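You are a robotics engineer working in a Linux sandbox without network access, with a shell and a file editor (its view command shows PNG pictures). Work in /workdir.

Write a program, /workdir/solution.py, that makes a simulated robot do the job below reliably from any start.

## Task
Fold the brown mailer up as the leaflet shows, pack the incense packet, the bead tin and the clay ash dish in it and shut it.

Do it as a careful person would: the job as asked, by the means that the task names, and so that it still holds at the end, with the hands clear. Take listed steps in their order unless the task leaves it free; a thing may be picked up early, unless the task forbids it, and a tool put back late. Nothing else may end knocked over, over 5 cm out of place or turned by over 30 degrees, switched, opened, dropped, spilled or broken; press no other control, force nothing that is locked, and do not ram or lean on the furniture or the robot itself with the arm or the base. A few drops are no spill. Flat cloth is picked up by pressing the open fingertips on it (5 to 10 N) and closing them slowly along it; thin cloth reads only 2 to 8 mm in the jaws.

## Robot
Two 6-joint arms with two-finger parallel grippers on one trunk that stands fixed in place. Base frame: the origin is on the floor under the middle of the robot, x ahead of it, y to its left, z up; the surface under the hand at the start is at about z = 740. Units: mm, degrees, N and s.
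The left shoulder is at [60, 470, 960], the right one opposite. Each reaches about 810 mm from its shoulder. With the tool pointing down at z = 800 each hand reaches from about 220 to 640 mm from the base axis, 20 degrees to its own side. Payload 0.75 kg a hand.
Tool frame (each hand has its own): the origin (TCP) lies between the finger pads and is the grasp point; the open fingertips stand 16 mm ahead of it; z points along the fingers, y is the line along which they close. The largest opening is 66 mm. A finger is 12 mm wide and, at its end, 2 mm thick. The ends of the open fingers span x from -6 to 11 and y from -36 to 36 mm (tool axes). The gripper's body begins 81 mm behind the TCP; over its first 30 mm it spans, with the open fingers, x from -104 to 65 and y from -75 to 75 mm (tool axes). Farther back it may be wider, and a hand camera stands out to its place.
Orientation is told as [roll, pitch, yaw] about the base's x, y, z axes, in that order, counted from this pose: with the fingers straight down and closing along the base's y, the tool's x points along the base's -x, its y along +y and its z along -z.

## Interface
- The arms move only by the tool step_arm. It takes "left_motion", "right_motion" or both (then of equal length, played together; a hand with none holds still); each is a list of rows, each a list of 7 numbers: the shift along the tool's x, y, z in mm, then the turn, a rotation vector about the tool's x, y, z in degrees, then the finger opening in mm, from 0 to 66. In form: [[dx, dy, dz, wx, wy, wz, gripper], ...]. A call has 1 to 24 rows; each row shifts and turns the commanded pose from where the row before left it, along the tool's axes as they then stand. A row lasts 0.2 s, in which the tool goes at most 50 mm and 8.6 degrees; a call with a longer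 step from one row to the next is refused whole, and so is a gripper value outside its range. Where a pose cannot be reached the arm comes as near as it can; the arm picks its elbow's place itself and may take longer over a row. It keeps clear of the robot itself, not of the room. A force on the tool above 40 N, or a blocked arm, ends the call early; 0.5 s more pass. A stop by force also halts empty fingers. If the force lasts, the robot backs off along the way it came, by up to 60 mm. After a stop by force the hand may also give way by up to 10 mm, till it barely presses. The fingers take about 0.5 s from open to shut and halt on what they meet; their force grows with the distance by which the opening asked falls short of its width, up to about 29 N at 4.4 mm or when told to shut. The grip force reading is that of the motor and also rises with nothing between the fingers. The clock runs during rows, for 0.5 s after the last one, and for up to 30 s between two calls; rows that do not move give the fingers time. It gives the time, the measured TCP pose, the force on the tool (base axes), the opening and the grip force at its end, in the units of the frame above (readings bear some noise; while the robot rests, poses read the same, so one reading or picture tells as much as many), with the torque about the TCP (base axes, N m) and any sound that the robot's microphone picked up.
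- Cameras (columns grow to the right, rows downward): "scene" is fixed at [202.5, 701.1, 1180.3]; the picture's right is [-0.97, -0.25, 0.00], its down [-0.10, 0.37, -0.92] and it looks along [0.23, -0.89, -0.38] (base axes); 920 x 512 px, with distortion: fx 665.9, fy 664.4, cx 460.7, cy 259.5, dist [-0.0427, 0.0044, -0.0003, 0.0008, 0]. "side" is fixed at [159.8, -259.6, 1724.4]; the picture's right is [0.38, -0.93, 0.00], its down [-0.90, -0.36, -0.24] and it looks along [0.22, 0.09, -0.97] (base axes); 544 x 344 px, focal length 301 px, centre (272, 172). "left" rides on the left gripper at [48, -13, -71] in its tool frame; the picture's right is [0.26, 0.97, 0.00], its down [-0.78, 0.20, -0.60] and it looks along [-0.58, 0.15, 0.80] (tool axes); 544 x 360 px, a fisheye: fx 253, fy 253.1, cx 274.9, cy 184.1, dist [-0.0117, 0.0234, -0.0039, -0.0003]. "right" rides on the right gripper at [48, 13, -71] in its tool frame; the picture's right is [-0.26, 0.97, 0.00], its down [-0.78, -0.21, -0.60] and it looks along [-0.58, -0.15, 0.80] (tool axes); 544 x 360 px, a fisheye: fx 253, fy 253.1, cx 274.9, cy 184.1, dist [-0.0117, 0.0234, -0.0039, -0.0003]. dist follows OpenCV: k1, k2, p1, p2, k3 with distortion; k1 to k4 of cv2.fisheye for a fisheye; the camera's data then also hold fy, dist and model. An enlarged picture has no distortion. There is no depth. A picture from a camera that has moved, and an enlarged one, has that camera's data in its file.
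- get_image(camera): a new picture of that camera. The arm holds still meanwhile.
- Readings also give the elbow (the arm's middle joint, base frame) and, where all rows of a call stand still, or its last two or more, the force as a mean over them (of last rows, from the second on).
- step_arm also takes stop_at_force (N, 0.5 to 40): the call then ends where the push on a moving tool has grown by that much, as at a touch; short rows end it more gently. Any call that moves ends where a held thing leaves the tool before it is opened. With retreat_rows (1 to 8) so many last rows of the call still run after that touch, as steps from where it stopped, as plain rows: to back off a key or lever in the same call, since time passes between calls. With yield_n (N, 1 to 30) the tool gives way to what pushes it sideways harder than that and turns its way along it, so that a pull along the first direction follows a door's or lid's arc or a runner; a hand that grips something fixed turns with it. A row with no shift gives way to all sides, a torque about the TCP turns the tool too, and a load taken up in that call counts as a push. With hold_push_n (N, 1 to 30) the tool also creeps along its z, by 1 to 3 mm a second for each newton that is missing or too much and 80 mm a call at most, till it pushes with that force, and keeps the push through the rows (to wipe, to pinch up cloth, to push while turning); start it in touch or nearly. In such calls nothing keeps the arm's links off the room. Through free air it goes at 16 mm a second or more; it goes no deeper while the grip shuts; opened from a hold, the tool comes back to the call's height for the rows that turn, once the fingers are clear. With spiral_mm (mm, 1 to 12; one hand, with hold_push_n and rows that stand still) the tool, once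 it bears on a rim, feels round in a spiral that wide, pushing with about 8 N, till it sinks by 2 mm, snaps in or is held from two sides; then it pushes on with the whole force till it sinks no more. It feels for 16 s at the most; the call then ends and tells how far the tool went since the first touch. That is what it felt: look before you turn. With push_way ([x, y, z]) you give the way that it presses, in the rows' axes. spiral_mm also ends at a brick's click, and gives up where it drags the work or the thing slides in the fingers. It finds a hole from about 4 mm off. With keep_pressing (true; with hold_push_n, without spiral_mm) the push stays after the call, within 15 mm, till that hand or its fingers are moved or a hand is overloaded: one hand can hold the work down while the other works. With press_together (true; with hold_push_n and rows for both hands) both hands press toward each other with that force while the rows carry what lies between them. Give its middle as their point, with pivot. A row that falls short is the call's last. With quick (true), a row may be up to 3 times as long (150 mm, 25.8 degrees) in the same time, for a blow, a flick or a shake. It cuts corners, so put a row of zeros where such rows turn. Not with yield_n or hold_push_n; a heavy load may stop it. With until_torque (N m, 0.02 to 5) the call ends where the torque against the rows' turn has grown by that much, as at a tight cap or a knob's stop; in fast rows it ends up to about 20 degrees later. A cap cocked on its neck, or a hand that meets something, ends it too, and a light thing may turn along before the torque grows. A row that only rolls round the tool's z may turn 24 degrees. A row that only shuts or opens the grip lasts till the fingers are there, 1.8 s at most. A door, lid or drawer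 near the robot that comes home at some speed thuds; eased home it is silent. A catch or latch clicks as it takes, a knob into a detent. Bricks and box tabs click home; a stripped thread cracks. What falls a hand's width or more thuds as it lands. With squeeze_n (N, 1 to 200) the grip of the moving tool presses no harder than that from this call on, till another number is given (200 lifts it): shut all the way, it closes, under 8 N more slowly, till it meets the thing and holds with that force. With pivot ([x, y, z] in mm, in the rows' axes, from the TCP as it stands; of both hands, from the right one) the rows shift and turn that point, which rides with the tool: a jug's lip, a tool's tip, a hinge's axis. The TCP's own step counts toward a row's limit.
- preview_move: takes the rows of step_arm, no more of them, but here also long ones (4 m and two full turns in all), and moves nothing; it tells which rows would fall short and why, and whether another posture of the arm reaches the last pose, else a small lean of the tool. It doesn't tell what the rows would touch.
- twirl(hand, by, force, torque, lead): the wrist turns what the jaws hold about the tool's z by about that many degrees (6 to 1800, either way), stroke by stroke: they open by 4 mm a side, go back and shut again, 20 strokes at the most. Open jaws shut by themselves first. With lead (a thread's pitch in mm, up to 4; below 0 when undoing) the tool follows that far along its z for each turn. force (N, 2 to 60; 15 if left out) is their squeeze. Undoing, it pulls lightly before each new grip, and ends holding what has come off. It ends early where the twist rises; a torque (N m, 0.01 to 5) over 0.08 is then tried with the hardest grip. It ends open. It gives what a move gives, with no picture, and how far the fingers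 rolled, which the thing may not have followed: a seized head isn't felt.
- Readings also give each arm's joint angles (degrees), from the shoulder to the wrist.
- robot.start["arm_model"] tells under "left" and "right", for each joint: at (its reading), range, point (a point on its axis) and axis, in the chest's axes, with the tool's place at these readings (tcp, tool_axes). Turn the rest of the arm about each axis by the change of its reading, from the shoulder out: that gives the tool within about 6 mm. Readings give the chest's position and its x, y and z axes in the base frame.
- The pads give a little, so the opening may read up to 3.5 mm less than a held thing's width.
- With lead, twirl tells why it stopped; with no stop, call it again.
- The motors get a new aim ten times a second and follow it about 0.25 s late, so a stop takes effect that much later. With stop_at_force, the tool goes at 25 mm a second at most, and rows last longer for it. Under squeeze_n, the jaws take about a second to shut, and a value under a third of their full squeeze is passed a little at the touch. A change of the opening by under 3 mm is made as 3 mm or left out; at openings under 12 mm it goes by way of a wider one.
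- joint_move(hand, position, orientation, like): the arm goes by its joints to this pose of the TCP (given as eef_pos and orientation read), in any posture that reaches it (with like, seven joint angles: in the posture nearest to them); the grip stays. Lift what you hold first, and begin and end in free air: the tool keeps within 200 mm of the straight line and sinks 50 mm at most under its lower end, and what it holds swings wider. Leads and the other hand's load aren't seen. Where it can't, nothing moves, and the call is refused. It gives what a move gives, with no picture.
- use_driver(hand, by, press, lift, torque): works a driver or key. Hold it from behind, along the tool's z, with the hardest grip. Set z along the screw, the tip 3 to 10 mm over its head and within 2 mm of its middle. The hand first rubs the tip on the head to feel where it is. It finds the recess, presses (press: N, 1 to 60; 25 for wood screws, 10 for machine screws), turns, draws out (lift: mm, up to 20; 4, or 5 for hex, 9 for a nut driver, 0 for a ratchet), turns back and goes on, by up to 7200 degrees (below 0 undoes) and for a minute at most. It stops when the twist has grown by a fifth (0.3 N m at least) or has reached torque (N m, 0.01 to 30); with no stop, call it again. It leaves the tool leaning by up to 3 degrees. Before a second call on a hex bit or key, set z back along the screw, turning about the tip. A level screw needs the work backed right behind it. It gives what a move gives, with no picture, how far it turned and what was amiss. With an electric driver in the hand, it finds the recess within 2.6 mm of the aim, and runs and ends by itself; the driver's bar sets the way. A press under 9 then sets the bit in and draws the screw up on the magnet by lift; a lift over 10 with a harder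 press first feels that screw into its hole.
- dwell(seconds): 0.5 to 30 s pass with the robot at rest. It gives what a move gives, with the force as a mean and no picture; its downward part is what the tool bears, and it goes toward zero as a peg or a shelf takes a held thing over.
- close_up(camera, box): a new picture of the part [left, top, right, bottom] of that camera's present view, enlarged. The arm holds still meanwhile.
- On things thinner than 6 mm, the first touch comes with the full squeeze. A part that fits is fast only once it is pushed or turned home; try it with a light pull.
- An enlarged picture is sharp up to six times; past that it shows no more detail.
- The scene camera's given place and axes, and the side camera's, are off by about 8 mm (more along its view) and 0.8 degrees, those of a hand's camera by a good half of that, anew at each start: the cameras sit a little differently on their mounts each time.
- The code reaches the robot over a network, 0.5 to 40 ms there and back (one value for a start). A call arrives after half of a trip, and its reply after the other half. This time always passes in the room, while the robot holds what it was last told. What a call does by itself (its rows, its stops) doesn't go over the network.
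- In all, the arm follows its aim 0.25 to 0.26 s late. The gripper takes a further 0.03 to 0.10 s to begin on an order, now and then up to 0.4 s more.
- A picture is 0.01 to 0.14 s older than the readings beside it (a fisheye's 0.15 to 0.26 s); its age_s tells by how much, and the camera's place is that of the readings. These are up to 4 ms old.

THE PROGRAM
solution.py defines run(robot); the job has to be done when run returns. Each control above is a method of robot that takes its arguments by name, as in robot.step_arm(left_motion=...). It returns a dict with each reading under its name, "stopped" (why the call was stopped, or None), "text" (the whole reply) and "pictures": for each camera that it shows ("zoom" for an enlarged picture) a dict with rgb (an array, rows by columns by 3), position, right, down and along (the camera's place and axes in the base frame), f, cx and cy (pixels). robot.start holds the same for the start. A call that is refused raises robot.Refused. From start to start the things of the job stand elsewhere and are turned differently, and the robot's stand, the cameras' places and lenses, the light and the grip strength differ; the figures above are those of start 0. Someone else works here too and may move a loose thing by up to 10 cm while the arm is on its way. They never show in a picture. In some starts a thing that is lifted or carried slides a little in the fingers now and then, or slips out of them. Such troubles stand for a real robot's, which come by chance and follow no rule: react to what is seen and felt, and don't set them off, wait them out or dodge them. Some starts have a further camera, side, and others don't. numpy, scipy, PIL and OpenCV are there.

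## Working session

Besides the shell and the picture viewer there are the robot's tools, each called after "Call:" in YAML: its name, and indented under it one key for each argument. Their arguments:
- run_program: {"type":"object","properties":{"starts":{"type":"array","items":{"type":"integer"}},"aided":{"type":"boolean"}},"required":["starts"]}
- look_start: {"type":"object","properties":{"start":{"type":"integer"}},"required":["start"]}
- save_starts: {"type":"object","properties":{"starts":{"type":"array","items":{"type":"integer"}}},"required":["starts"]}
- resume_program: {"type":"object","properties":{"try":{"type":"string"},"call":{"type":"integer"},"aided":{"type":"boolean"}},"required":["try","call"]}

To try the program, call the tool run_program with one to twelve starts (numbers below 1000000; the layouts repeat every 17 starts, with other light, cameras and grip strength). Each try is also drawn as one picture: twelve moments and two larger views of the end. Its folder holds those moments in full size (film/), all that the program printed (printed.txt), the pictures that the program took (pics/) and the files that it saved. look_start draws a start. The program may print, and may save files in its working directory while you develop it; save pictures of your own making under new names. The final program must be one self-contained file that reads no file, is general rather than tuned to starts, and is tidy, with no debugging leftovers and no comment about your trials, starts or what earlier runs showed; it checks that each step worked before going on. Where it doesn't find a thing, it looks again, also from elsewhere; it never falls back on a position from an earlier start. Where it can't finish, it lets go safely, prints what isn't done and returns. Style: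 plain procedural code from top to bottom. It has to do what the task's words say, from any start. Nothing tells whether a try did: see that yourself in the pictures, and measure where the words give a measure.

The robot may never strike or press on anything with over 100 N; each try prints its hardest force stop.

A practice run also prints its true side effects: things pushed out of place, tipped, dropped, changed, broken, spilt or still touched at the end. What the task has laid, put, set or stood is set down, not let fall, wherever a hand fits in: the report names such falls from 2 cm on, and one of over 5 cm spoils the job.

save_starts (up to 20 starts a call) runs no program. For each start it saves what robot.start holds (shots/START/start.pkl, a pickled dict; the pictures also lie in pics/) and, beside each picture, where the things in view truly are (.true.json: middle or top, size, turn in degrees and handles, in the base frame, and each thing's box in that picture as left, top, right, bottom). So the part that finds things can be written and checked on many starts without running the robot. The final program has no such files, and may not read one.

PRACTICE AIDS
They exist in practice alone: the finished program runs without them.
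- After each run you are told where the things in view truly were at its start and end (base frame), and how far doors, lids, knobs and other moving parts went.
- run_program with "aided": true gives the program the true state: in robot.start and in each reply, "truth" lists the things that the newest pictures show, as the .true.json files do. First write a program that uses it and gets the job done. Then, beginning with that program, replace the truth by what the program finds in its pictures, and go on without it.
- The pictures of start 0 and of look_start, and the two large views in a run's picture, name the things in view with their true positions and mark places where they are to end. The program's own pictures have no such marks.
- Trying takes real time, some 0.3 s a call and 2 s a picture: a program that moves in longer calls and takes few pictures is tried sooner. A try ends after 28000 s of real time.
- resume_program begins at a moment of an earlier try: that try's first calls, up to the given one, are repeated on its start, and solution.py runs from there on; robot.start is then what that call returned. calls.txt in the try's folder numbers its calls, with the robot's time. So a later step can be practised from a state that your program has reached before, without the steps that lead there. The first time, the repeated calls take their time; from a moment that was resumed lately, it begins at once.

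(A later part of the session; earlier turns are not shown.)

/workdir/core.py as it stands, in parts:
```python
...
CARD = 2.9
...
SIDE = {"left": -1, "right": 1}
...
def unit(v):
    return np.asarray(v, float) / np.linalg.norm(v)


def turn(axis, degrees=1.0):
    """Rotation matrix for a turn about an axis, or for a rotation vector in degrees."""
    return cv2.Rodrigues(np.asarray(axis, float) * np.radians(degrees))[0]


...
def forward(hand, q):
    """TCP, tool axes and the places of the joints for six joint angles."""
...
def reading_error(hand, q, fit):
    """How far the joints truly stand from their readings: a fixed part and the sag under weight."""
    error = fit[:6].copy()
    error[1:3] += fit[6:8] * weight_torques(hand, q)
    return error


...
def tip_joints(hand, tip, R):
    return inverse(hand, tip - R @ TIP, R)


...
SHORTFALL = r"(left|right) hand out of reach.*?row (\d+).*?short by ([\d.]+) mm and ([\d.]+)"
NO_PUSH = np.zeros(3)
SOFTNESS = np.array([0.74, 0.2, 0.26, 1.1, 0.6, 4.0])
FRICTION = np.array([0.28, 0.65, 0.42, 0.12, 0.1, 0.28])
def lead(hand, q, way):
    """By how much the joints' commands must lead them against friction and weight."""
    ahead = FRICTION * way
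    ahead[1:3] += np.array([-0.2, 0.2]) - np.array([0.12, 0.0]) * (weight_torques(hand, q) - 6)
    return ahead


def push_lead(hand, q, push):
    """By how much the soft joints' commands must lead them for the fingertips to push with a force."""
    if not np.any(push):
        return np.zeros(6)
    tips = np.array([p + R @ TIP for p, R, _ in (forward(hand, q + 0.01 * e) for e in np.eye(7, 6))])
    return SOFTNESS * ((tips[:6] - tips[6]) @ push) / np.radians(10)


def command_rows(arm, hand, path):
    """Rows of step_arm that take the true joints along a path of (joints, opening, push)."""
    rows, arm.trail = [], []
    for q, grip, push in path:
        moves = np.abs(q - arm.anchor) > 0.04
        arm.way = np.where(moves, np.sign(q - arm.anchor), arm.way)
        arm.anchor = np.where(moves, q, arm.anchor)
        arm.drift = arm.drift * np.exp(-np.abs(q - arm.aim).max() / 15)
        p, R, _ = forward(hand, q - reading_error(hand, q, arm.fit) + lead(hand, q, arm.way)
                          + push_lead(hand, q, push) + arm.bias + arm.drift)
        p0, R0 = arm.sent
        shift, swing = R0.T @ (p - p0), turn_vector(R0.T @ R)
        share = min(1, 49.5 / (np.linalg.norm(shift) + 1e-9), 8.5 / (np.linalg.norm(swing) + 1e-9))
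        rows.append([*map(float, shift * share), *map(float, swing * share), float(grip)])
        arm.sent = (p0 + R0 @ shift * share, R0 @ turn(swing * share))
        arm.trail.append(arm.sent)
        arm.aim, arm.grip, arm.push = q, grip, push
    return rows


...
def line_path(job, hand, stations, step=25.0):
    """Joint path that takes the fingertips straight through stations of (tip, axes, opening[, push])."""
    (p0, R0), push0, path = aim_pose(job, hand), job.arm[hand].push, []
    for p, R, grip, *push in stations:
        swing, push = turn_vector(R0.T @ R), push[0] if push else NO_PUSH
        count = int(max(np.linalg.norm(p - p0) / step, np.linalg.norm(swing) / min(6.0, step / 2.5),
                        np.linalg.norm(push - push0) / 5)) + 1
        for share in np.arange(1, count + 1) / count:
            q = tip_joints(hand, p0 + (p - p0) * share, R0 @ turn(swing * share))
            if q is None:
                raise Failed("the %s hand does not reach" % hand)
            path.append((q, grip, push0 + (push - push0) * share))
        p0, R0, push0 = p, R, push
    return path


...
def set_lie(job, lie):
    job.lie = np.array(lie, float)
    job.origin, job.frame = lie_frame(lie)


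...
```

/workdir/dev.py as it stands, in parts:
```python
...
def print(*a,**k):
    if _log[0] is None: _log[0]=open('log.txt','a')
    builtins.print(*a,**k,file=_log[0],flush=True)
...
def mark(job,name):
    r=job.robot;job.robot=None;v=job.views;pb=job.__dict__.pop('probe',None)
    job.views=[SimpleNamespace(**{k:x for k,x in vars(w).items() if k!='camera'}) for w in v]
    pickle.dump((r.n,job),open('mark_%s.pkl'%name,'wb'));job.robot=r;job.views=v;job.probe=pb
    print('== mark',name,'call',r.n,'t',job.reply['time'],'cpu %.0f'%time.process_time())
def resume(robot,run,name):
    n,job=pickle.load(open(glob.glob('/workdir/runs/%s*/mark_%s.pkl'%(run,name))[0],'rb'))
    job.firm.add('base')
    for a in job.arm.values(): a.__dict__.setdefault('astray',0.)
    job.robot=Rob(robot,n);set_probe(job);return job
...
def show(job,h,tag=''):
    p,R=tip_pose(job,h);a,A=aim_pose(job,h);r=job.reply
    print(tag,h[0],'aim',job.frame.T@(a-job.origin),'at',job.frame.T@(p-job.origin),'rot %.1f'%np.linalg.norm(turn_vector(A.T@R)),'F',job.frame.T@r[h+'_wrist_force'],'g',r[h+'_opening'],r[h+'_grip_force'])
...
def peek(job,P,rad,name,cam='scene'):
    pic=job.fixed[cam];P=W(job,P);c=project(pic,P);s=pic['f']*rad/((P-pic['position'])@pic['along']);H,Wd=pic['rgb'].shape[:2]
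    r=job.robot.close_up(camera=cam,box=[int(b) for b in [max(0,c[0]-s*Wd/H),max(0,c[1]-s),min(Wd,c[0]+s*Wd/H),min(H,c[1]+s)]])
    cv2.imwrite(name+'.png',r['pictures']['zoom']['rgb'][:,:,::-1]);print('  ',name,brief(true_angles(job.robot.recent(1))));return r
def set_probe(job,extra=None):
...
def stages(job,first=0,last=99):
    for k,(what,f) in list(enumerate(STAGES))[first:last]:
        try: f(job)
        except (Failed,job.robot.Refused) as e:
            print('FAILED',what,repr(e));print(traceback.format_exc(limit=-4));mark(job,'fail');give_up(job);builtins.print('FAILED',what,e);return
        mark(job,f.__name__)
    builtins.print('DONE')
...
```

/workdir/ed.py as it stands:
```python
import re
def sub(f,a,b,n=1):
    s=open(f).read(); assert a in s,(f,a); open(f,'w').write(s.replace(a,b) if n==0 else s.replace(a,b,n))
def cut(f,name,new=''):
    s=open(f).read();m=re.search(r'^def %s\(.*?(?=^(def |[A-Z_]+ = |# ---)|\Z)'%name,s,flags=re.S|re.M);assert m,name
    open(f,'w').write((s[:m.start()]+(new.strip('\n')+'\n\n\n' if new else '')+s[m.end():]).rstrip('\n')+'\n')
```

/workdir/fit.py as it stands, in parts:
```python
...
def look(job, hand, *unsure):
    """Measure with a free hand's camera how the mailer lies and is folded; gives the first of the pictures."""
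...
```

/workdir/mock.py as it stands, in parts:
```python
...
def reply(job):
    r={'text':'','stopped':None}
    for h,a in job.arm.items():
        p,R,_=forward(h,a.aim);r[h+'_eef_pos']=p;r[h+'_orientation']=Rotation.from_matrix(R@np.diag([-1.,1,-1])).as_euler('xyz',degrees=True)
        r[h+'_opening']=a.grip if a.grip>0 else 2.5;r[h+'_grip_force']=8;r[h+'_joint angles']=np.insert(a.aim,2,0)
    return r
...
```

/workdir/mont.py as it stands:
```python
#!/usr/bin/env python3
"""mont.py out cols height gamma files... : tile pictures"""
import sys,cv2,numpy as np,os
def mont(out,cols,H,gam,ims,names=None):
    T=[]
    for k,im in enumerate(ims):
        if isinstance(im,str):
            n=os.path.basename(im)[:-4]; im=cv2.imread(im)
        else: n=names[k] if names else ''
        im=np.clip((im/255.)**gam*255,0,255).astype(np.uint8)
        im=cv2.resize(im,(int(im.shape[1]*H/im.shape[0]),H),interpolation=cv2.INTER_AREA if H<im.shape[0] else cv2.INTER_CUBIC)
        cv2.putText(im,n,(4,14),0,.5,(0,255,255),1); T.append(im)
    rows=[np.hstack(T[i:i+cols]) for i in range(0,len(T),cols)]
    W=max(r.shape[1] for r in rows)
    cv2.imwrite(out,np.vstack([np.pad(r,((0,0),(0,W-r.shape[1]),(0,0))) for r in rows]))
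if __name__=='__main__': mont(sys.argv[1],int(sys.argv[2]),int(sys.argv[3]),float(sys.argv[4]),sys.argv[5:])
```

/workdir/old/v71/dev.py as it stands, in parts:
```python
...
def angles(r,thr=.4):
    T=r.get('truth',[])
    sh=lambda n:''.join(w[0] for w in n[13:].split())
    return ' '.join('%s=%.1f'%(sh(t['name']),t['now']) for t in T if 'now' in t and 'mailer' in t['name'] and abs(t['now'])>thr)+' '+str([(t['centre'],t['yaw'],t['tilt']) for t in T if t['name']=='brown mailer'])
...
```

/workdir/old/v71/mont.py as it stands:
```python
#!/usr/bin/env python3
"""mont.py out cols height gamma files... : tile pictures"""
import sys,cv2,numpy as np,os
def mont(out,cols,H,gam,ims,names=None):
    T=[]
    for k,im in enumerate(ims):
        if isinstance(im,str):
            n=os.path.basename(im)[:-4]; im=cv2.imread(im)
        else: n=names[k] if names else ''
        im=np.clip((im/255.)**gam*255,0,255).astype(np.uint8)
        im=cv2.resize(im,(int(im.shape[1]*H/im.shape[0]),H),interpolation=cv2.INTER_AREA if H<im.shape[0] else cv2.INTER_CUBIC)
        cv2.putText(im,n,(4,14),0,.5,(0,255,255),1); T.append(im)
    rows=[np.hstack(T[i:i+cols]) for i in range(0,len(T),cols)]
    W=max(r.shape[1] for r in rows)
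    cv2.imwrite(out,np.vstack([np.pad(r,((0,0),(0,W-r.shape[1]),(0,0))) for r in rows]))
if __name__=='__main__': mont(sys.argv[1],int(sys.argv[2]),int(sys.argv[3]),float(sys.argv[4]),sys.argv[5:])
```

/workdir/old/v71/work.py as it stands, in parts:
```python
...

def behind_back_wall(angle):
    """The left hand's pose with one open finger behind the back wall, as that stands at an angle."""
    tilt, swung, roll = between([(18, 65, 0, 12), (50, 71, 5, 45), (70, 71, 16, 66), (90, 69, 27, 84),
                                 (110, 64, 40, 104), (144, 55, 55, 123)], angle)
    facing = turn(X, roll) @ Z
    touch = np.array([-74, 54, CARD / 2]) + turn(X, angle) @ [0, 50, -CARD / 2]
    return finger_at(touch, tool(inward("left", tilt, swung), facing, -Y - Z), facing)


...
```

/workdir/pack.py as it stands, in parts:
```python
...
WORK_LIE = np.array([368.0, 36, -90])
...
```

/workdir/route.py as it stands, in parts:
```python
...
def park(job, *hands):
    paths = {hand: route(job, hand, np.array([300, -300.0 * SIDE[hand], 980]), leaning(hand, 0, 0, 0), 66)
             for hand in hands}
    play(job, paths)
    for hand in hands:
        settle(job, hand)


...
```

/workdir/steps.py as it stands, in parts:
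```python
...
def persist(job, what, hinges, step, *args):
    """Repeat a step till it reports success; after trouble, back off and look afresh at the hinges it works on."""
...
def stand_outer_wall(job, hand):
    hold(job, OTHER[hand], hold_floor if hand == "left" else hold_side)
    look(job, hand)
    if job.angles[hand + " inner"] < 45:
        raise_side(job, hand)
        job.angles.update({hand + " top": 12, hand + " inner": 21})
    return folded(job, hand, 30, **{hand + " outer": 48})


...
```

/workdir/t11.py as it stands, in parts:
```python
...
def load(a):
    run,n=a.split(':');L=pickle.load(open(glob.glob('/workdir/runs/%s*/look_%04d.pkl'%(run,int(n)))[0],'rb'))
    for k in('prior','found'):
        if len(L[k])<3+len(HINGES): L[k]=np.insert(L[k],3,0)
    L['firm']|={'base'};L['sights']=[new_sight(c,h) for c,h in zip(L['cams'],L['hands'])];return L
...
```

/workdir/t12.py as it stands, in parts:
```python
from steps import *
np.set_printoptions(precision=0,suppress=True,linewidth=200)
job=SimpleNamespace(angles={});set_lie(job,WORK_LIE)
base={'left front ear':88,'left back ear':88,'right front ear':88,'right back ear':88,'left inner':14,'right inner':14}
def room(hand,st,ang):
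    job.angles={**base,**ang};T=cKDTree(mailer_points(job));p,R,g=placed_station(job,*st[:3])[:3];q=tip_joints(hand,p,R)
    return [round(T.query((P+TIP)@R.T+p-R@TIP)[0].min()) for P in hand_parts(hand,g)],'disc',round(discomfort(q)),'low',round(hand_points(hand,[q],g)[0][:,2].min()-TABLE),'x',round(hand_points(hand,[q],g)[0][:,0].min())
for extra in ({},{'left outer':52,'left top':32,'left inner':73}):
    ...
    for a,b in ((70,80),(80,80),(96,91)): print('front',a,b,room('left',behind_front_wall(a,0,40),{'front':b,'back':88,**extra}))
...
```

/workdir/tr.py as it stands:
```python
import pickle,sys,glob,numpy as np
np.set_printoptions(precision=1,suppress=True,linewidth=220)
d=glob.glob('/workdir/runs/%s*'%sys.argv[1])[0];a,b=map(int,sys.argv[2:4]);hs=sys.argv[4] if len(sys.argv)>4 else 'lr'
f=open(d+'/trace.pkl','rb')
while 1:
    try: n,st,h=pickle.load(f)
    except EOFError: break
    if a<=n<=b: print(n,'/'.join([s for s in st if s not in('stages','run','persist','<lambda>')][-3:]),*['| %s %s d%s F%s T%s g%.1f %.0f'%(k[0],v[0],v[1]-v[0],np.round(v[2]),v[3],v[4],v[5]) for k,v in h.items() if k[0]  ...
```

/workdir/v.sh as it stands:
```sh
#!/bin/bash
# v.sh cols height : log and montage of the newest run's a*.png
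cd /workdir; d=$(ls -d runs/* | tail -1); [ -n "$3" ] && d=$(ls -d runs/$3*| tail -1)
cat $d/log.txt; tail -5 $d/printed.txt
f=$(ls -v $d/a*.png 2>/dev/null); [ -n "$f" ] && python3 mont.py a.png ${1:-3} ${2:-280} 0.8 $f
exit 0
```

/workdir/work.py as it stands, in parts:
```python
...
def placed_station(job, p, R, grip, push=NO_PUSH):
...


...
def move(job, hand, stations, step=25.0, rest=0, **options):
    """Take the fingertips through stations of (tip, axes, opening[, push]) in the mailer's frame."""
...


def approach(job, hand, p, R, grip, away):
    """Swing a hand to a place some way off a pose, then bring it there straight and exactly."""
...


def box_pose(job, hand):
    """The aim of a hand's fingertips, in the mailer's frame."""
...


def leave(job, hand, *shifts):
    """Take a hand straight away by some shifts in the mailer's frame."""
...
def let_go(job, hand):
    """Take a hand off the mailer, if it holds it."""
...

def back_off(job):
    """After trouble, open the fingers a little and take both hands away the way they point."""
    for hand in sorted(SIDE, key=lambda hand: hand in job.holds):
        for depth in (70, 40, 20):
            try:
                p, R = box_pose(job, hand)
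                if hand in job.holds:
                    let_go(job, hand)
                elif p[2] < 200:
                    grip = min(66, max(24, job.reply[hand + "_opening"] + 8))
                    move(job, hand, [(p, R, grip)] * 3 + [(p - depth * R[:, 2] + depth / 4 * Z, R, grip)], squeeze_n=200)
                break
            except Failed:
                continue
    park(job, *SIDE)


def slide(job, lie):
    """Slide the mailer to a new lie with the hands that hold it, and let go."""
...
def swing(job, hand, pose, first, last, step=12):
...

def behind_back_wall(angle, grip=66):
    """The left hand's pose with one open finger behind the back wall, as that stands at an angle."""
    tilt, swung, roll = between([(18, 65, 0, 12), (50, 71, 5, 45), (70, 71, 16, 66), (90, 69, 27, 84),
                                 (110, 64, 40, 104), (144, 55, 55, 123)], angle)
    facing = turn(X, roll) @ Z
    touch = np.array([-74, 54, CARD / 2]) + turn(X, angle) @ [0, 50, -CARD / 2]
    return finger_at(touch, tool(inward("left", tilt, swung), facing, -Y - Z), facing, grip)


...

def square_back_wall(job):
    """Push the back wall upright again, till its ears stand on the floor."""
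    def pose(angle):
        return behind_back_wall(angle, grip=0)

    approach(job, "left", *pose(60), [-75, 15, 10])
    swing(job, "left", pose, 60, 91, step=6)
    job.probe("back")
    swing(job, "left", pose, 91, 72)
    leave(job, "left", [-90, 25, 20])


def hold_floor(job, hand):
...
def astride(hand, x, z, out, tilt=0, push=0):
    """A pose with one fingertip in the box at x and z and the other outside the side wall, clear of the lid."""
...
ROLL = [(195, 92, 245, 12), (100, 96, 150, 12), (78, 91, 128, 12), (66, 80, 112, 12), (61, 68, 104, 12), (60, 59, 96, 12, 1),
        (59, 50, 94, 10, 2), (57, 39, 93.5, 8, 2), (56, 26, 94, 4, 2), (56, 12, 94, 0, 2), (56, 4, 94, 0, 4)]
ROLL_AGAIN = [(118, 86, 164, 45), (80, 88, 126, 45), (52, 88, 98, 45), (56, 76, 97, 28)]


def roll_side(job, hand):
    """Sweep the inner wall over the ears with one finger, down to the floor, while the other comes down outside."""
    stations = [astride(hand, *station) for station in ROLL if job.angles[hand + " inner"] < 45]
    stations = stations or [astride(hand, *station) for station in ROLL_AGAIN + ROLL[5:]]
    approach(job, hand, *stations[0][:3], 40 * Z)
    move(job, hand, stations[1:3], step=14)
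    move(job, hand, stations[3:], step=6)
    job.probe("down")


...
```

```bash
cd /workdir; cat >> t12.py <<'E'
print()
def bb(a,o,x=-78): return np.array([x,54,CARD/2])+turn(X,a)@[0,50,-CARD/2-3],behind_back_wall(o)[1],0
for o in (90,100,110,120):
    for a,b in ((60,76),(60,70),(72,76),(88,91)): print('back',o,a,b,room('left',bb(a,o),{'front':88,'back':b}))
E
python3 t12.py | tail -16
```

```text
back 90 60 76 ([18, 8, 31, 46, 36, 32], 'disc', 0, 'low', 14, 'x', 420)
back 90 60 70 ([13, 3, 28, 41, 36, 25], 'disc', 0, 'low', 14, 'x', 420)
back 90 72 76 ([9, 3, 29, 43, 32, 27], 'disc', 0, 'low', 19, 'x', 411)
back 90 88 91 ([7, 6, 33, 51, 28, 43], 'disc', 0, 'low', 22, 'x', 398)
back 100 60 76 ([17, 9, 32, 45, 53, 31], 'disc', 0, 'low', 18, 'x', 431)
back 100 60 70 ([12, 3, 27, 39, 53, 23], 'disc', 0, 'low', 18, 'x', 431)
back 100 72 76 ([8, 3, 29, 41, 47, 26], 'disc', 0, 'low', 23, 'x', 422)
back 100 88 91 ([8, 6, 35, 52, 38, 43], 'disc', 0, 'low', 27, 'x', 408)
back 110 60 76 ([16, 11, 34, 46, 62, 30], 'disc', 1, 'low', 23, 'x', 440)
back 110 60 70 ([11, 4, 28, 37, 57, 22], 'disc', 1, 'low', 23, 'x', 440)
back 110 72 76 ([7, 3, 29, 40, 56, 25], 'disc', 0, 'low', 28, 'x', 430)
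back 110 88 91 ([7, 6, 38, 54, 54, 42], 'disc', 0, 'low', 32, 'x', 417)
back 120 60 76 ([16, 12, 34, 44, 63, 28], 'disc', 3, 'low', 28, 'x', 446)
back 120 60 70 ([11, 3, 27, 35, 56, 14], 'disc', 3, 'low', 28, 'x', 446)
back 120 72 76 ([7, 2, 28, 39, 55, 21], 'disc', 0, 'low', 33, 'x', 436)
back 120 88 91 ([7, 6, 39, 54, 62, 42], 'disc', 0, 'low', 37, 'x', 423)
```

```bash
cd /workdir; python3 - <<'E'
from ed import *
sub('work.py','def behind_back_wall(angle, grip=66):','def behind_back_wall(angle):')
sub('work.py','facing, -Y - Z), facing, grip)','facing, -Y - Z), facing)')
cut('work.py','square_back_wall','''
def square_back_wall(job):
    """Push the back wall upright again with shut fingers, till its ears stand on the floor."""
    def pose(angle):
        return np.array([-76, 54, CARD / 2]) + turn(X, angle) @ [0, 50, -CARD / 2 - 2], behind_back_wall(105)[1], 0

    approach(job, "left", *pose(55), [-70, 25, 15])
    swing(job, "left", pose, 55, 95, step=6)
    job.probe("back")
    swing(job, "left", pose, 95, 72)
    leave(job, "left", [-85, 35, 25])
''')
E
cat > solution.py <<'E'
import sys; sys.path.insert(0,'/workdir')
from dev import *
def run(robot):
    job=resume(robot,'073_start3','fold_ears');job.angles.update(front=82,back=78)
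    k=[0]
    def ex(t):
        if t in('front','back','down','clamped'): k[0]+=1;show(job,'left',t);peek(job,(-40,0,50),110,'a%d'%k[0])
    set_probe(job,ex)
    persist(job,"square the walls",["front","back"],square_walls);mark(job,'sq')
    stand_outer_wall(job,'left');roll_side(job,'left');job.angles.update({'left outer':52,'left top':32,'left inner':73})
    back_off(job);look(job,'left','left outer','front','back');mark(job,'sprung')
    stages(job,4,5)
E
```

```text
(no output)
```

Call:
resume_program:
  try: "073_start3"
  call: 261
  aided: true

```text
start 3: the program crashed; ended at 644 s after 79 calls; force stops 0; side effects: none; picture: runs/076_start3/film.png
truly, at the start (base frame, mm): brown mailer middle [313.0, -116.0, 741.0], turned -90.0 degrees; incense packet middle [515.0, -301.0, 749.0], turned 11.0 degrees; brown mailer inside top [317.0, -116.0, 743.0], turned -90.0 degrees; bead tin middle [448.0, 181.0, 749.0], turned 47.0 degrees; clay ash dish middle [577.0, -416.0, 748.0], turned 150.0 degrees; brown mailer left wall top middle [313.0, 44.0, 741.0], turned to 0.0 degrees (shut 90.0, open 0.0); brown mailer left outer wall middle [313.0, 9.0, 741.0], turned to -0.0 degrees (shut 90.0, open 0.0); brown mailer left inner wall middle [313.0, 78.0, 741.0], turned to 0.0 degrees (shut 90.0, open 0.0); brown mailer left back ear middle [397.0, -2.0, 741.0], turned to 0.0 degrees (shut 90.0, open 0.0); clay trunk middle [420.0, -563.0, 810.0], turned -90.0 degrees; clay bough middle [475.0, -505.0, 784.0], turned 0.0 degrees; clay wreath middle [517.0, -563.0, 809.0], turned 0.0 degrees; brown mailer left front ear middle [229.0, -2.0, 741.0], turned to -0.0 degrees (shut 90.0, open 0.0); brown mailer left lid wing middle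 [483.0, -11.0, 741.0], turned to 0.0 degrees (shut 90.0, open 0.0); pegged painting block middle [475.0, -535.0, 756.0], turned -90.0 degrees; brown mailer back wall middle [399.0, -116.0, 741.0], turned to -0.0 degrees (shut 90.0, open 0.0)
truly, at the end (base frame, mm): brown mailer middle [358.0, 16.0, 741.0], turned -88.0 degrees; incense packet middle [515.0, -301.0, 749.0], turned 11.0 degrees; brown mailer inside top [362.0, 16.0, 743.0], turned -88.0 degrees; bead tin middle [528.0, 226.0, 749.0], turned 47.0 degrees; clay ash dish middle [577.0, -416.0, 748.0], turned 150.0 degrees; brown mailer left lid wing middle [425.0, 123.0, 856.0], turned to -0.4 degrees (shut 90.0, open 0.0); brown mailer left inner wall middle [355.0, 120.0, 810.0], turned to 64.6 degrees (shut 90.0, open 0.0); brown mailer left wall top middle [354.0, 148.0, 794.0], turned to 40.4 degrees (shut 90.0, open 0.0); brown mailer left outer wall middle [355.0, 129.0, 766.0], turned to 51.3 degrees (shut 90.0, open 0.0); brown mailer left front ear middle [325.0, 106.0, 772.0], turned to 88.0 degrees (shut 90.0, open 0.0); brown mailer left back ear middle [390.0, 108.0, 775.0], turned to 87.5 degrees (shut 90.0, open 0.0); brown mailer tuck flap middle [439.0, 18.0, 935.0], turned to -0.0 degrees (shut 90.0, open 0.0); brown mailer lid middle [428.0, 18.0, 856.0], turned to -0.1 degrees (shut 90.0, open 0.0); brown mailer front wall middle [304.0, 14.0, 773.0], turned to 89.6 degrees (shut 90.0, open 0.0); brown mailer back wall middle [416.0, 18.0, 773.0], turned to 82.1 degrees (shut 90.0, open 0.0); brown mailer right inner wall middle [363.0, -177.0, 754.0], turned to 13.4 degrees (shut 90.0, open 0.0)
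truly, parts that move: brown mailer left wall top turns from 90 (shut) to 0 (open) degrees: 0 at the start, -0.8 to 98.9 on the way, 40.4 at the end; brown mailer left outer wall turns from 90 (shut) to 0 (open) degrees: -0 at the start, -0.3 to 90.4 on the way, 51.3 at the end; brown mailer left inner wall turns from 90 (shut) to 0 (open) degrees: 0 at the start, 0 to 116.7 on the way, 64.6 at the end; brown mailer left back ear turns from 90 (shut) to 0 (open) degrees: 0 at the start, -30 to 147.7 on the way, 87.5 at the end; brown mailer left front ear turns from 90 (shut) to 0 (open) degrees: -0 at the start, -42 to 148.3 on the way, 88 at the end; brown mailer left lid wing turns from 90 (shut) to 0 (open) degrees: 0 at the start, -0.6 to 0.1 on the way, -0.4 at the end; brown mailer back wall turns from 90 (shut) to 0 (open) degrees: -0 at the start, -0.1 to 92.5 on the way, 82.1 at the end; brown mailer right inner wall turns from 90 (shut) to 0 (open) degrees: 0 at the start, 0 to 39.4 on the way, 13.4 at the end
Traceback (most recent call last):
  File "solution.py", line 11, in run
    back_off(job);look(job,'left','left outer','front','back');mark(job,'sprung')
                  ~~~~^^^^^^^^^^^^^^^^^^^^^^^^^^^^^^^^^^^^^^^^
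  File "/workdir/fit.py", line 197, in look
    job.probe(("look", hand, unsure, found, share, sights))
    ~~~~~~~~~^^^^^^^^^^^^^^^^^^^^^^^^^^^^^^^^^^^^^^^^^^^^^^
  File "/workdir/dev.py", line 64, in pr
    who=[f.name for f in traceback.extract_stack() if f.filename.endswith('steps.py') and f.name not in('persist','folded','run')][-1]
        ~~~~~~~~~~~~~~~~~~~~~~~~~~~~~~~~~~~~~~~~~~~~~~~~~~~~~~~~~~~~~~~~~~~~~~~~~~~~~~~~~~~~~~~~~~~~~~~~~~~~~~~~~~~~~~~~~~~~~~~~~~^^^^
IndexError: list index out of range
```

```bash
cd /workdir; ./v.sh | cut -c1-220
```

```text
   [264] level -0.46
   [265] level -0.37
   [266] level -0.33
[272 t524] square_walls l2 0.94 [373.   38.4 -88.8] err [0.  1.4 0.2] tilt 0 front=83/82 back=80/80
front l aim [-40.  -30.4  49.3] at [-38.5 -33.   50.1] rot 0.2 F [-3.3 -3.2 -0.4] g 40.3 0.3
   a1 front=92 back=80 lfe=88 lbe=88 ri=14 rfe=88 rbe=86
back l aim [-76.   53.1  51.6] at [-76.1  55.   49.8] rot 0.4 F [ 2.1  5.2 -2.6] g 0.0 19.8
   a2 back=92 lfe=88 lbe=88 ri=14 rfe=88 rbe=86
[296 t567] square_walls l2 0.96 [373.   39.  -88.6] err [0.  1.  0.4] tilt 0 front=90/90 back=88/88
== mark sq call 296 t 566.9 cpu 4
[308 t585] stand_outer_wall l2 0.96 [373.7  38.6 -88.3] err [0.7 0.6 0.7] tilt 0 
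[322 t613] stand_outer_wall l2 0.97 [373.9  39.1 -88.5] err [0.9 1.1 0.5] tilt 0 lo=50
down l aim [-75.  -8.   4.] at [-76.2  -3.6   6.3] rot 1.0 F [-3.3 -1.5  2.7] g 37.2 1.6
   a3 front=90 back=87 lo=90 lt=99 li=54 lfe=90 lbe=90 rfe=88 rbe=86
   [333] STOP stopped in row 4 (left hand): the held thing left the tool; the commanded pose is now the measured one
    ~~~~~~~~~^^^^^^^^^^^^^^^^^^^^^^^^^^^^^^^^^^^^^^^^^^^^^^
  File "/workdir/dev.py", line 64, in pr
    who=[f.name for f in traceback.extract_stack() if f.filename.endswith('steps.py') and f.name not in('persist','folded','run')][-1]
        ~~~~~~~~~~~~~~~~~~~~~~~~~~~~~~~~~~~~~~~~~~~~~~~~~~~~~~~~~~~~~~~~~~~~~~~~~~~~~~~~~~~~~~~~~~~~~~~~~~~~~~~~~~~~~~~~~~~~~~~~~~^^^^
IndexError: list index out of range
```

```bash
cd /workdir; python3 - <<'E'
from ed import *
sub('dev.py',"who=[f.name for f in traceback.extract_stack() if f.filename.endswith('steps.py') and f.name not in('persist','folded','run')][-1]","who=(['-']+[f.name for f in traceback.extract_stack() if f.filename.endswith('steps.py') and f.name not in('persist','folded','run')])[-1]")
cut('work.py','back_off','''
def back_off(job):
    """After trouble, open the fingers a little and take both hands away the way they point."""
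    for hand in sorted(SIDE, key=lambda hand: hand in job.holds):
        for share in (1, 0.5, 0.25):
            try:
                p, R = box_pose(job, hand)
                if hand in job.holds:
                    let_go(job, hand)
                elif p[2] < 260:
                    grip = min(66, max(24, job.reply[hand + "_opening"] + 8))
                    way = share * np.clip(115 - p[2], 70, 115) * unit(0.2 * Z - R[:, 2])
                    move(job, hand, [(p, R, grip)] * 3 + [(p + way, R, grip)], step=15, squeeze_n=200)
                break
            except Failed:
                continue
    park(job, *SIDE)
''')
E
python3 tr.py 076_start3 326 340
cat > solution.py <<'E'
import sys; sys.path.insert(0,'/workdir')
from dev import *
def run(robot):
    job=resume(robot,'076_start3','sq')
    k=[0]
    def ex(t):
        if t in('front','back','down','clamped'): k[0]+=1;show(job,'left',t);peek(job,(-40,0,50),110,'a%d'%k[0])
    set_probe(job,ex)
    stand_outer_wall(job,'left');roll_side(job,'left');job.angles.update({'left outer':52,'left top':32,'left inner':73})
    back_off(job);look(job,'left','left outer','front','back');mark(job,'sprung')
    stages(job,4,5)
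E
```

```text
326 arrive | l [-218.9   -7.7   86.8] d[-0.3 -0.6  0.1] F[-0.  0.  1.] T[-0.  0. -0.] g51.0 0 | r [ 91.  -19.1   4.6] d[0.  1.6 1. ] F[ 2.  0. 21.] T[0.1 0.7 0. ] g64.9 0
327 arrive | l [-219.5   -8.8   85.6] d[-0.4 -0.8 -0.9] F[-1. -0.  2.] T[ 0. -0. -0.] g51.0 0 | r [ 91.  -19.1   4.6] d[0.  1.6 1. ] F[ 3. -1. 20.] T[0.2 0.7 0. ] g64.9 0
328  | l [-103.    -7.1   85.8] d[-0.8  3.5  2.7] F[-3. -1.  1.] T[-0.  -0.1 -0. ] g51.0 0 | r [ 91.  -19.1   4.6] d[-0.1  1.6  1. ] F[ 2. -1. 22.] T[0.2 0.6 0. ] g64.9 0
329  | l [-75.  -8.   4.] d[-1.2  4.4  2.3] F[-3. -2.  3.] T[-0.   0.1 -0. ] g37.2 2 | r [ 91.  -19.1   4.6] d[-0.1  1.6  1. ] F[ 3. -0. 22.] T[0.2 0.7 0. ] g64.9 0
331  | l [-75.  -20.2  90.4] d[ -7.3  -5.4 -29.3] F[ 11.   6. -20.] T[0.1 0.7 0.7] g48.4 18 | r [ 91.  -19.1   4.6] d[-18.1  -8.8  10. ] F[-3. -1. 25.] T[0.  0.9 0.1] g66.0 1
332 move | l [-75.  -20.2  90.4] d[ -5.   -2.  -10.8] F[  4.   3. -13.] T[0.1 0.9 0.2] g49.9 24 | r [ 91.  -19.1  12.6] d[-16.6  -7.9  15.1] F[-2. -1.  9.] T[0.  0.4 0.1] g66.0 1
334 leave/move | l [-75.  -20.2  90.4] d[ 0.7 -0.2  2.4] F[-1. -0. -2.] T[ 0. -0.  0.] g43.6 2 | r [ 88.3 -19.1 102.6] d[-4.6 -6.2  3.7] F[-1.  1. -2.] T[ 0.1 -0.  -0. ] g65.8 0
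336  | l [-262.8  -67.   240. ] d[-3.   0.5  0.2] F[ 2.  2. -1.] T[ 0.  0. -0.] g65.6 0 | r [337.  -82.8 240. ] d[-2.7 -4.7  0.9] F[-1.  2.  1.] T[ 0.  -0.   0.1] g65.8 0
337 travel | l [-57.8 -77.1 202.9] d[-1.7 -1.2 -2. ] F[-3. -1. -0.] T[-0.1  0.   0.1] g65.6 0 | r [334.3 -87.6 240.9] d[ 0.4 -0.3  0.1] F[-3.  2.  0.] T[0. 0. 0.] g65.8 0
339 travel | l [-135.7  -33.9  178.3] d[-2.5  0.2 -0.6] F[2. 1. 0.] T[-0.  0. -0.] g65.6 0 | r [334.3 -87.6 240.9] d[ 0.8 -0.5  0.1] F[-2.  2. -0.] T[-0. -0.  0.] g65.8 0
```

Call:
resume_program:
  try: "076_start3"
  call: 296
  aided: true

```text
start 3: the program ran to its end; ended at 702 s after 80 calls; force stops 0; side effects: none; picture: runs/077_start3/film.png
truly, at the start (base frame, mm): brown mailer middle [313.0, -116.0, 741.0], turned -90.0 degrees; incense packet middle [515.0, -301.0, 749.0], turned 11.0 degrees; brown mailer inside top [317.0, -116.0, 743.0], turned -90.0 degrees; bead tin middle [448.0, 181.0, 749.0], turned 47.0 degrees; clay ash dish middle [577.0, -416.0, 748.0], turned 150.0 degrees; brown mailer left wall top middle [313.0, 44.0, 741.0], turned to 0.0 degrees (shut 90.0, open 0.0); brown mailer left outer wall middle [313.0, 9.0, 741.0], turned to -0.0 degrees (shut 90.0, open 0.0); brown mailer left inner wall middle [313.0, 78.0, 741.0], turned to 0.0 degrees (shut 90.0, open 0.0); brown mailer left back ear middle [397.0, -2.0, 741.0], turned to 0.0 degrees (shut 90.0, open 0.0); clay trunk middle [420.0, -563.0, 810.0], turned -90.0 degrees; clay bough middle [475.0, -505.0, 784.0], turned 0.0 degrees; clay wreath middle [517.0, -563.0, 809.0], turned 0.0 degrees; brown mailer left front ear middle [229.0, -2.0, 741.0], turned to -0.0 degrees (shut 90.0, open 0.0); brown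 mailer left lid wing middle [483.0, -11.0, 741.0], turned to 0.0 degrees (shut 90.0, open 0.0); pegged painting block middle [475.0, -535.0, 756.0], turned -90.0 degrees; brown mailer back wall middle [399.0, -116.0, 741.0], turned to -0.0 degrees (shut 90.0, open 0.0)
truly, at the end (base frame, mm): brown mailer middle [373.0, 37.0, 741.0], turned -89.0 degrees; incense packet middle [515.0, -301.0, 749.0], turned 11.0 degrees; brown mailer inside top [377.0, 37.0, 743.0], turned -89.0 degrees; bead tin middle [528.0, 226.0, 749.0], turned 47.0 degrees; clay ash dish middle [577.0, -416.0, 748.0], turned 150.0 degrees; brown mailer left inner wall middle [371.0, 148.0, 821.0], turned to 25.2 degrees (shut 90.0, open 0.0); brown mailer left lid wing middle [431.0, 144.0, 857.0], turned to -0.4 degrees (shut 90.0, open 0.0); brown mailer right lid wing middle [435.0, -67.0, 857.0], turned to 0.2 degrees (shut 90.0, open 0.0); brown mailer left wall top middle [371.0, 169.0, 794.0], turned to 53.2 degrees (shut 90.0, open 0.0); brown mailer tuck flap middle [438.0, 39.0, 937.0], turned to -0.0 degrees (shut 90.0, open 0.0); brown mailer left front ear middle [341.0, 127.0, 772.0], turned to 88.0 degrees (shut 90.0, open 0.0); brown mailer left outer wall middle [371.0, 150.0, 766.0], turned to 51.3 degrees (shut 90.0, open 0.0); brown mailer lid middle [433.0, 38.0, 857.0], turned to -0.1 degrees (shut 90.0, open 0.0); brown mailer left back ear middle [403.0, 129.0, 773.0], turned to 87.6 degrees (shut 90.0, open 0.0); brown mailer right front ear middle [345.0, -54.0, 772.0], turned to 87.5 degrees (shut 90.0, open 0.0); brown mailer right back ear middle [407.0, -54.0, 773.0], turned to 85.4 degrees (shut 90.0, open 0.0)
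truly, parts that move: brown mailer left wall top turns from 90 (shut) to 0 (open) degrees: 0 at the start, 0 to 98.9 on the way, 53.2 at the end; brown mailer left outer wall turns from 90 (shut) to 0 (open) degrees: -0 at the start, -0.1 to 90.5 on the way, 51.3 at the end; brown mailer left inner wall turns from 90 (shut) to 0 (open) degrees: 0 at the start, 0 to 54.2 on the way, 25.2 at the end; brown mailer left back ear turns from 90 (shut) to 0 (open) degrees: 0 at the start, 0 to 92.6 on the way, 87.6 at the end; brown mailer left front ear turns from 90 (shut) to 0 (open) degrees: -0 at the start, -0 to 92.9 on the way, 88 at the end; brown mailer left lid wing turns from 90 (shut) to 0 (open) degrees: 0 at the start, -0.5 to 0 on the way, -0.4 at the end; brown mailer back wall turns from 90 (shut) to 0 (open) degrees: -0 at the start, -0 to 92.5 on the way, 87.2 at the end; brown mailer right lid wing turns from 90 (shut) to 0 (open) degrees: 0.3 at the start, 0.2 to 0.3 on the way, 0.2 at the end
Not yet done: roll and lock the left side (the left hand fell short of its place)
The hands could not be taken clear: the left hand fell short of its place.
FAILED roll and lock its sides the left hand fell short of its place
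```

```bash
cd /workdir; ./v.sh | cut -c1-220
```

```text
[308 t584] stand_outer_wall l2 0.96 [373.5  38.6 -88.3] err [0.5 0.6 0.7] tilt 0 
[321 t612] stand_outer_wall l2 0.97 [373.7  38.7 -88.5] err [0.7 0.7 0.5] tilt 0 lo=50
down l aim [-75.  -8.   4.] at [-76.   -4.4   5.8] rot 0.9 F [-2.3 -1.7  4. ] g 37.2 1.1
   a1 front=90 back=87 lo=90 lt=99 li=54 lfe=90 lbe=90 rfe=88 rbe=86
[337 t642] - l2 0.92 [372.5  39.2 -88.3] err [-0.5  1.2  0.7] tilt 0 front=89/90 back=87/87 lo=48/51 lt=25/53 li=66/25
== mark sprung call 337 t 641.5 cpu 3
[341 t647] square_walls l2 0.95 [372.6  38.9 -88.3] err [-0.4  0.9  0.7] tilt 0 front=90/90 back=87/87 lt=21/53 li=57/25
[352 t665] stand_outer_wall l2 0.96 [373.1  38.9 -88.2] err [0.1 0.9 0.8] tilt 0 lt=23/53 li=54/25
[356 t670] stand_outer_wall l2 0.97 [373.4  38.9 -88.1] err [0.4 0.9 0.9] tilt 0 lo=54 lt=25/53 li=51/25
   [363] SHORT ['left hand out of reach, approached as far as the arm can: row 9 (row 9: joint 6 at its end (1 is at the shoulder); short by 8.0 mm and 3.0 degrees)']
   [364] SHORT ['left hand out of reach, approached as far as the arm can: row 1 (row 1: joint 6 at its end (1 is at the shoulder); short by 5.0 mm and 2.0 degrees)']
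!! [364] Not yet done: roll and lock the left side (the left hand fell short of its place)
   [365] SHORT ['left hand out of reach, approached as far as the arm can: row 5 (row 5: joint 6 at its end (1 is at the shoulder); short by 8.0 mm and 1.0 degrees)']
   [366] SHORT ['left hand out of reach, approached as far as the arm can: row 2 (row 2: joint 6 at its end (1 is at the shoulder); short by 12.0 mm and 1.0 degrees)']
   [367] SHORT ['left hand out of reach, approached as far as the arm can: row 5 (row 5: joint 6 at its end (1 is at the shoulder); short by 13.0 mm and 1.0 degrees)']
   [371] SHORT ['left hand out of reach, approached as far as the arm can: row 1 (row 1: joint 6 at its end (1 is at the shoulder); short by 10.0 mm and 6.0 degrees)']
FAILED roll and lock its sides Failed('the left hand fell short of its place')
Traceback (most recent call last):
  File "/workdir/work.py", line 384, in roll_side
    move(job, hand, stations[3:], step=6)
    ~~~~^^^^^^^^^^^^^^^^^^^^^^^^^^^^^^^^^
  File "/workdir/work.py", line 16, in move
    play(job, {hand: path + path[-1:] * rest}, **options)
    ~~~~^^^^^^^^^^^^^^^^^^^^^^^^^^^^^^^^^^^^^^^^^^^^^^^^^
  File "/workdir/dev.py", line 80, in play
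    try: return _play(job,paths,**k)
                ~~~~~^^^^^^^^^^^^^^^
  File "/workdir/core.py", line 237, in play
    raise Failed("the %s hand fell short of its place" % hand)
core.Failed: the left hand fell short of its place

During handling of the above exception, another exception occurred:

Traceback (most recent call last):
  File "/workdir/work.py", line 101, in back_off
    park(job, *SIDE)
    ~~~~^^^^^^^^^^^^
  File "/workdir/route.py", line 96, in park
    play(job, paths)
    ~~~~^^^^^^^^^^^^
  File "/workdir/dev.py", line 80, in play
    try: return _play(job,paths,**k)
                ~~~~~^^^^^^^^^^^^^^^
  File "/workdir/core.py", line 237, in play
    raise Failed("the %s hand fell short of its place" % hand)
core.Failed: the left hand fell short of its place

== mark fail call 371 t 695.5 cpu 5
   [372] SHORT ['left hand out of reach, approached as far as the arm can: row 5 (row 5: joint 6 at its end (1 is at the shoulder); short by 14.0 mm and 1.0 degrees)']
   [373] SHORT ['left hand out of reach, approached as far as the arm can: row 5 (row 5: joint 6 at its end (1 is at the shoulder); short by 13.0 mm and 1.0 degrees)']
   [376] SHORT ['left hand out of reach, approached as far as the arm can: row 1 (row 1: joint 6 at its end (1 is at the shoulder); short by 10.0 mm and 6.0 degrees)']
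!! [376] The hands could not be taken clear: the left hand fell short of its place.
Not yet done: roll and lock the left side (the left hand fell short of its place)
The hands could not be taken clear: the left hand fell short of its place.
FAILED roll and lock its sides the left hand fell short of its place
```

```bash
cd /workdir; python3 - <<'E'
from steps import *
np.set_printoptions(precision=0,suppress=True,linewidth=200)
job=SimpleNamespace(angles={})
for lie in (WORK_LIE,[373,39,-85],[363,25,-95]):
  set_lie(job,lie)
  for h in SIDE:
    print(h,[tip_joints(h,*placed_station(job,*astride(h,*st)[:3])[:2])[[3,4,5]] for st in ROLL_AGAIN+ROLL[:1]+ROLL[4::3]])
E
```

```text
left [array([ 95.,  35., 117.]), array([ 96.,  32., 122.]), array([ 97.,  30., 125.]), array([  42.,   20., -175.]), array([  10.,   30., -156.]), array([   1.,   33., -132.]), array([  -5.,   35., -125.]), array([ -12.,   41., -117.])]
right [array([ 98.,  29., 125.]), array([ 96.,  26., 131.]), array([ 93.,  24., 137.]), array([  27.,   23., -155.]), array([   4.,   33., -141.]), array([  -2.,   40., -124.]), array([  -6.,   43., -120.]), array([ -11.,   51., -114.])]
left [array([105.,  32., 113.]), array([106.,  29., 117.]), array([106.,  26., 120.]), array([  38.,   17., -167.]), array([   6.,   28., -146.]), array([  -2.,   33., -124.]), array([  -7.,   35., -118.]), array([ -13.,   42., -111.])]
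right [array([ 86.,  34., 131.]), array([ 85.,  31., 137.]), array([ 83.,  29., 142.]), array([  31.,   27., -164.]), array([   7.,   35., -152.]), array([   1.,   41., -133.]), array([  -4.,   44., -128.]), array([ -10.,   51., -121.])]
left [array([ 87.,  38., 122.]), array([ 88.,  35., 126.]), array([ 89.,  33., 129.]), array([  42.,   24., -180.]), array([  12.,   32., -163.]), array([   3.,   34., -139.]), array([  -3.,   35., -132.]), array([ -12.,   41., -122.])]
right [array([112.,  26., 116.]), array([110.,  23., 122.]), array([107.,  21., 128.]), array([  23.,   19., -145.]), array([   0.,   30., -131.]), array([  -5.,   39., -116.]), array([  -8.,   42., -112.]), array([ -12.,   50., -108.])]
```

```bash
cd /workdir; python3 - <<'E'
from ed import *
sub('work.py','ROLL_AGAIN = [(118, 86, 164, 45), (80, 88, 126, 45), (52, 88, 98, 45), (56, 76, 97, 28)]','ROLL_AGAIN = [(96, 100, 152, 15), (96, 78, 152, 15), (96, 64, 150, 15), (72, 65, 122, 15), (56, 66, 104, 15), (55, 64, 97, 14)]')
sub('work.py','''    stations = [astride(hand, *station) for station in ROLL if job.angles[hand + " inner"] < 45]
    stations = stations or [astride(hand, *station) for station in ROLL_AGAIN + ROLL[5:]]
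''','''    stations = [astride(hand, *station) for station in (ROLL_AGAIN + ROLL[5:] if bent(job, hand) > 90 else ROLL)]
''')
sub('work.py','def roll_side(job, hand):','''def bent(job, hand):
    """By how much an inner wall is bent against its outer wall."""
    return job.angles[hand + " top"] + job.angles[hand + " inner"]


def roll_side(job, hand):''')
sub('steps.py','if job.angles[hand + " inner"] < 45:','if bent(job, hand) < 55:')
# joint limits
sub('core.py','''        p, R, _ = forward(hand, q - reading_error(hand, q, arm.fit) + lead(hand, q, arm.way)
                          + push_lead(hand, q, push) + arm.bias + arm.drift)''','''        p, R, _ = forward(hand, np.clip(q - reading_error(hand, q, arm.fit) + lead(hand, q, arm.way)
                                        + push_lead(hand, q, push) + arm.bias + arm.drift, *JOINT_RANGE))''')
sub('core.py','NO_PUSH = np.zeros(3)\n','JOINT_RANGE = [-173, -103, 4, -173, -103, -173], [173, 69, 177, 173, 124, 173]\nNO_PUSH = np.zeros(3)\n')
sub('core.py','''            path.append((q, grip, push0''','''            q[5] += 360 * round(((path[-1][0] if path else job.arm[hand].aim)[5] - q[5]) / 360)
            path.append((q, grip, push0''')
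E
sed -i 's/stand_outer_wall(job,.left.);roll_side(job,.left.);job/stand_outer_wall(job,"left");roll_side(job,"left");job/' solution.py
python3 - <<'E'
import pickle,glob
from dev import *
n,job=pickle.load(open('runs/073_start3/mark_fail.pkl','rb'));print(n,job.holds,job.lie,dict(job.angles))
E
cat log.txt; rm log.txt
cat > solution.py <<'E'
import sys; sys.path.insert(0,'/workdir')
from dev import *
def run(robot):
    job=resume(robot,'073_start3','fail');job.angles.update({'left outer':52,'left top':32,'left inner':73,'left back ear':88})
    k=[0]
    def ex(t):
        if t in('front','back','down','clamped'): k[0]+=1;show(job,'left',t);peek(job,(-40,0,50),110,'a%d'%k[0])
    set_probe(job,ex)
    stages(job,4,5)
E
```

```text
412 {} [374.3  46.4 -87.6] {'right inner': np.float64(16.22915321794), 'left inner': np.float64(18.08257798605591), 'front': np.float64(88.83509265069023), 'back': np.float64(87.42560000815591), 'lid': np.float64(-0.2435942170178055), 'flap': np.float64(-1.6785512354415195), 'left front ear': np.float64(92.36216714900357), 'left back ear': np.float64(108.84941793304158), 'left outer': np.float64(83.67530964891634), 'left top': np.float64(9.061981578199811), 'left wing': np.float64(0.7815507149391504), 'right front ear': np.float64(87.50719505603514), 'right back ear': np.float64(84.77986411390724), 'right outer': np.float64(-0.41021337495399135), 'right top': np.float64(2.600307318301814), 'right wing': np.float64(-0.6046020656735421)}
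```

Call:
resume_program:
  try: "073_start3"
  call: 412
  aided: true

```text
start 3: the program ran to its end; ended at 1046 s after 148 calls; force stops 3, the hardest at 42 N; side effects: none; picture: runs/078_start3/film.png
truly, at the start (base frame, mm): brown mailer middle [313.0, -116.0, 741.0], turned -90.0 degrees; incense packet middle [515.0, -301.0, 749.0], turned 11.0 degrees; brown mailer inside top [317.0, -116.0, 743.0], turned -90.0 degrees; bead tin middle [448.0, 181.0, 749.0], turned 47.0 degrees; clay ash dish middle [577.0, -416.0, 748.0], turned 150.0 degrees; brown mailer left wall top middle [313.0, 44.0, 741.0], turned to 0.0 degrees (shut 90.0, open 0.0); brown mailer left outer wall middle [313.0, 9.0, 741.0], turned to -0.0 degrees (shut 90.0, open 0.0); brown mailer left inner wall middle [313.0, 78.0, 741.0], turned to 0.0 degrees (shut 90.0, open 0.0); brown mailer left back ear middle [397.0, -2.0, 741.0], turned to 0.0 degrees (shut 90.0, open 0.0); clay trunk middle [420.0, -563.0, 810.0], turned -90.0 degrees; clay bough middle [475.0, -505.0, 784.0], turned 0.0 degrees; clay wreath middle [517.0, -563.0, 809.0], turned 0.0 degrees; brown mailer left front ear middle [229.0, -2.0, 741.0], turned to -0.0 degrees (shut 90.0, open 0.0); brown mailer left lid wing middle [483.0, -11.0, 741.0], turned to 0.0 degrees (shut 90.0, open 0.0); pegged painting block middle [475.0, -535.0, 756.0], turned -90.0 degrees; brown mailer back wall middle [399.0, -116.0, 741.0], turned to -0.0 degrees (shut 90.0, open 0.0)
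truly, at the end (base frame, mm): brown mailer middle [362.0, 50.0, 741.0], turned -79.0 degrees; incense packet middle [515.0, -301.0, 749.0], turned 11.0 degrees; brown mailer inside top [366.0, 50.0, 743.0], turned -79.0 degrees; bead tin middle [528.0, 226.0, 749.0], turned 47.0 degrees; clay ash dish middle [577.0, -416.0, 748.0], turned 150.0 degrees; brown mailer left lid wing middle [403.0, 165.0, 857.0], turned to -0.3 degrees (shut 90.0, open 0.0); brown mailer left wall top middle [336.0, 179.0, 795.0], turned to 32.7 degrees (shut 90.0, open 0.0); brown mailer left inner wall middle [342.0, 150.0, 805.0], turned to 81.4 degrees (shut 90.0, open 0.0); brown mailer left outer wall middle [340.0, 160.0, 766.0], turned to 51.9 degrees (shut 90.0, open 0.0); brown mailer tuck flap middle [430.0, 63.0, 937.0], turned to -0.0 degrees (shut 90.0, open 0.0); brown mailer left front ear middle [314.0, 132.0, 772.0], turned to 88.0 degrees (shut 90.0, open 0.0); brown mailer left back ear middle [376.0, 145.0, 773.0], turned to 87.8 degrees (shut 90.0, open 0.0); brown mailer lid middle [424.0, 62.0, 857.0], turned to 0.0 degrees (shut 90.0, open 0.0); brown mailer right inner wall middle [400.0, -140.0, 749.0], turned to 13.9 degrees (shut 90.0, open 0.0); brown mailer right lid wing middle [445.0, -41.0, 857.0], turned to 0.2 degrees (shut 90.0, open 0.0); brown mailer right wall top middle [394.0, -107.0, 742.0], turned to 0.5 degrees (shut 90.0, open 0.0)
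truly, parts that move: brown mailer left wall top turns from 90 (shut) to 0 (open) degrees: 0 at the start, 0 to 60.6 on the way, 32.7 at the end; brown mailer left outer wall turns from 90 (shut) to 0 (open) degrees: -0 at the start, -0.1 to 90.4 on the way, 51.9 at the end; brown mailer left inner wall turns from 90 (shut) to 0 (open) degrees: 0 at the start, 0 to 134.7 on the way, 81.4 at the end; brown mailer left back ear turns from 90 (shut) to 0 (open) degrees: 0 at the start, 0 to 147.6 on the way, 87.8 at the end; brown mailer left front ear turns from 90 (shut) to 0 (open) degrees: -0 at the start, -0 to 114.2 on the way, 88 at the end; brown mailer left lid wing turns from 90 (shut) to 0 (open) degrees: 0 at the start, -0.5 to 0 on the way, -0.3 at the end; brown mailer back wall turns from 90 (shut) to 0 (open) degrees: -0 at the start, -0 to 87.6 on the way, 85.6 at the end; brown mailer right lid wing turns from 90 (shut) to 0 (open) degrees: 0.3 at the start, 0.2 to 0.3 on the way, 0.2 at the end
Not yet done: roll and lock the left side (the tabs of the left side did not click home)
Not yet done: roll and lock the left side (the tabs of the left side did not click home)
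Not yet done: roll and lock the left side (the tabs of the left side did not click home)
FAILED roll and lock its sides could not roll and lock the left side
```

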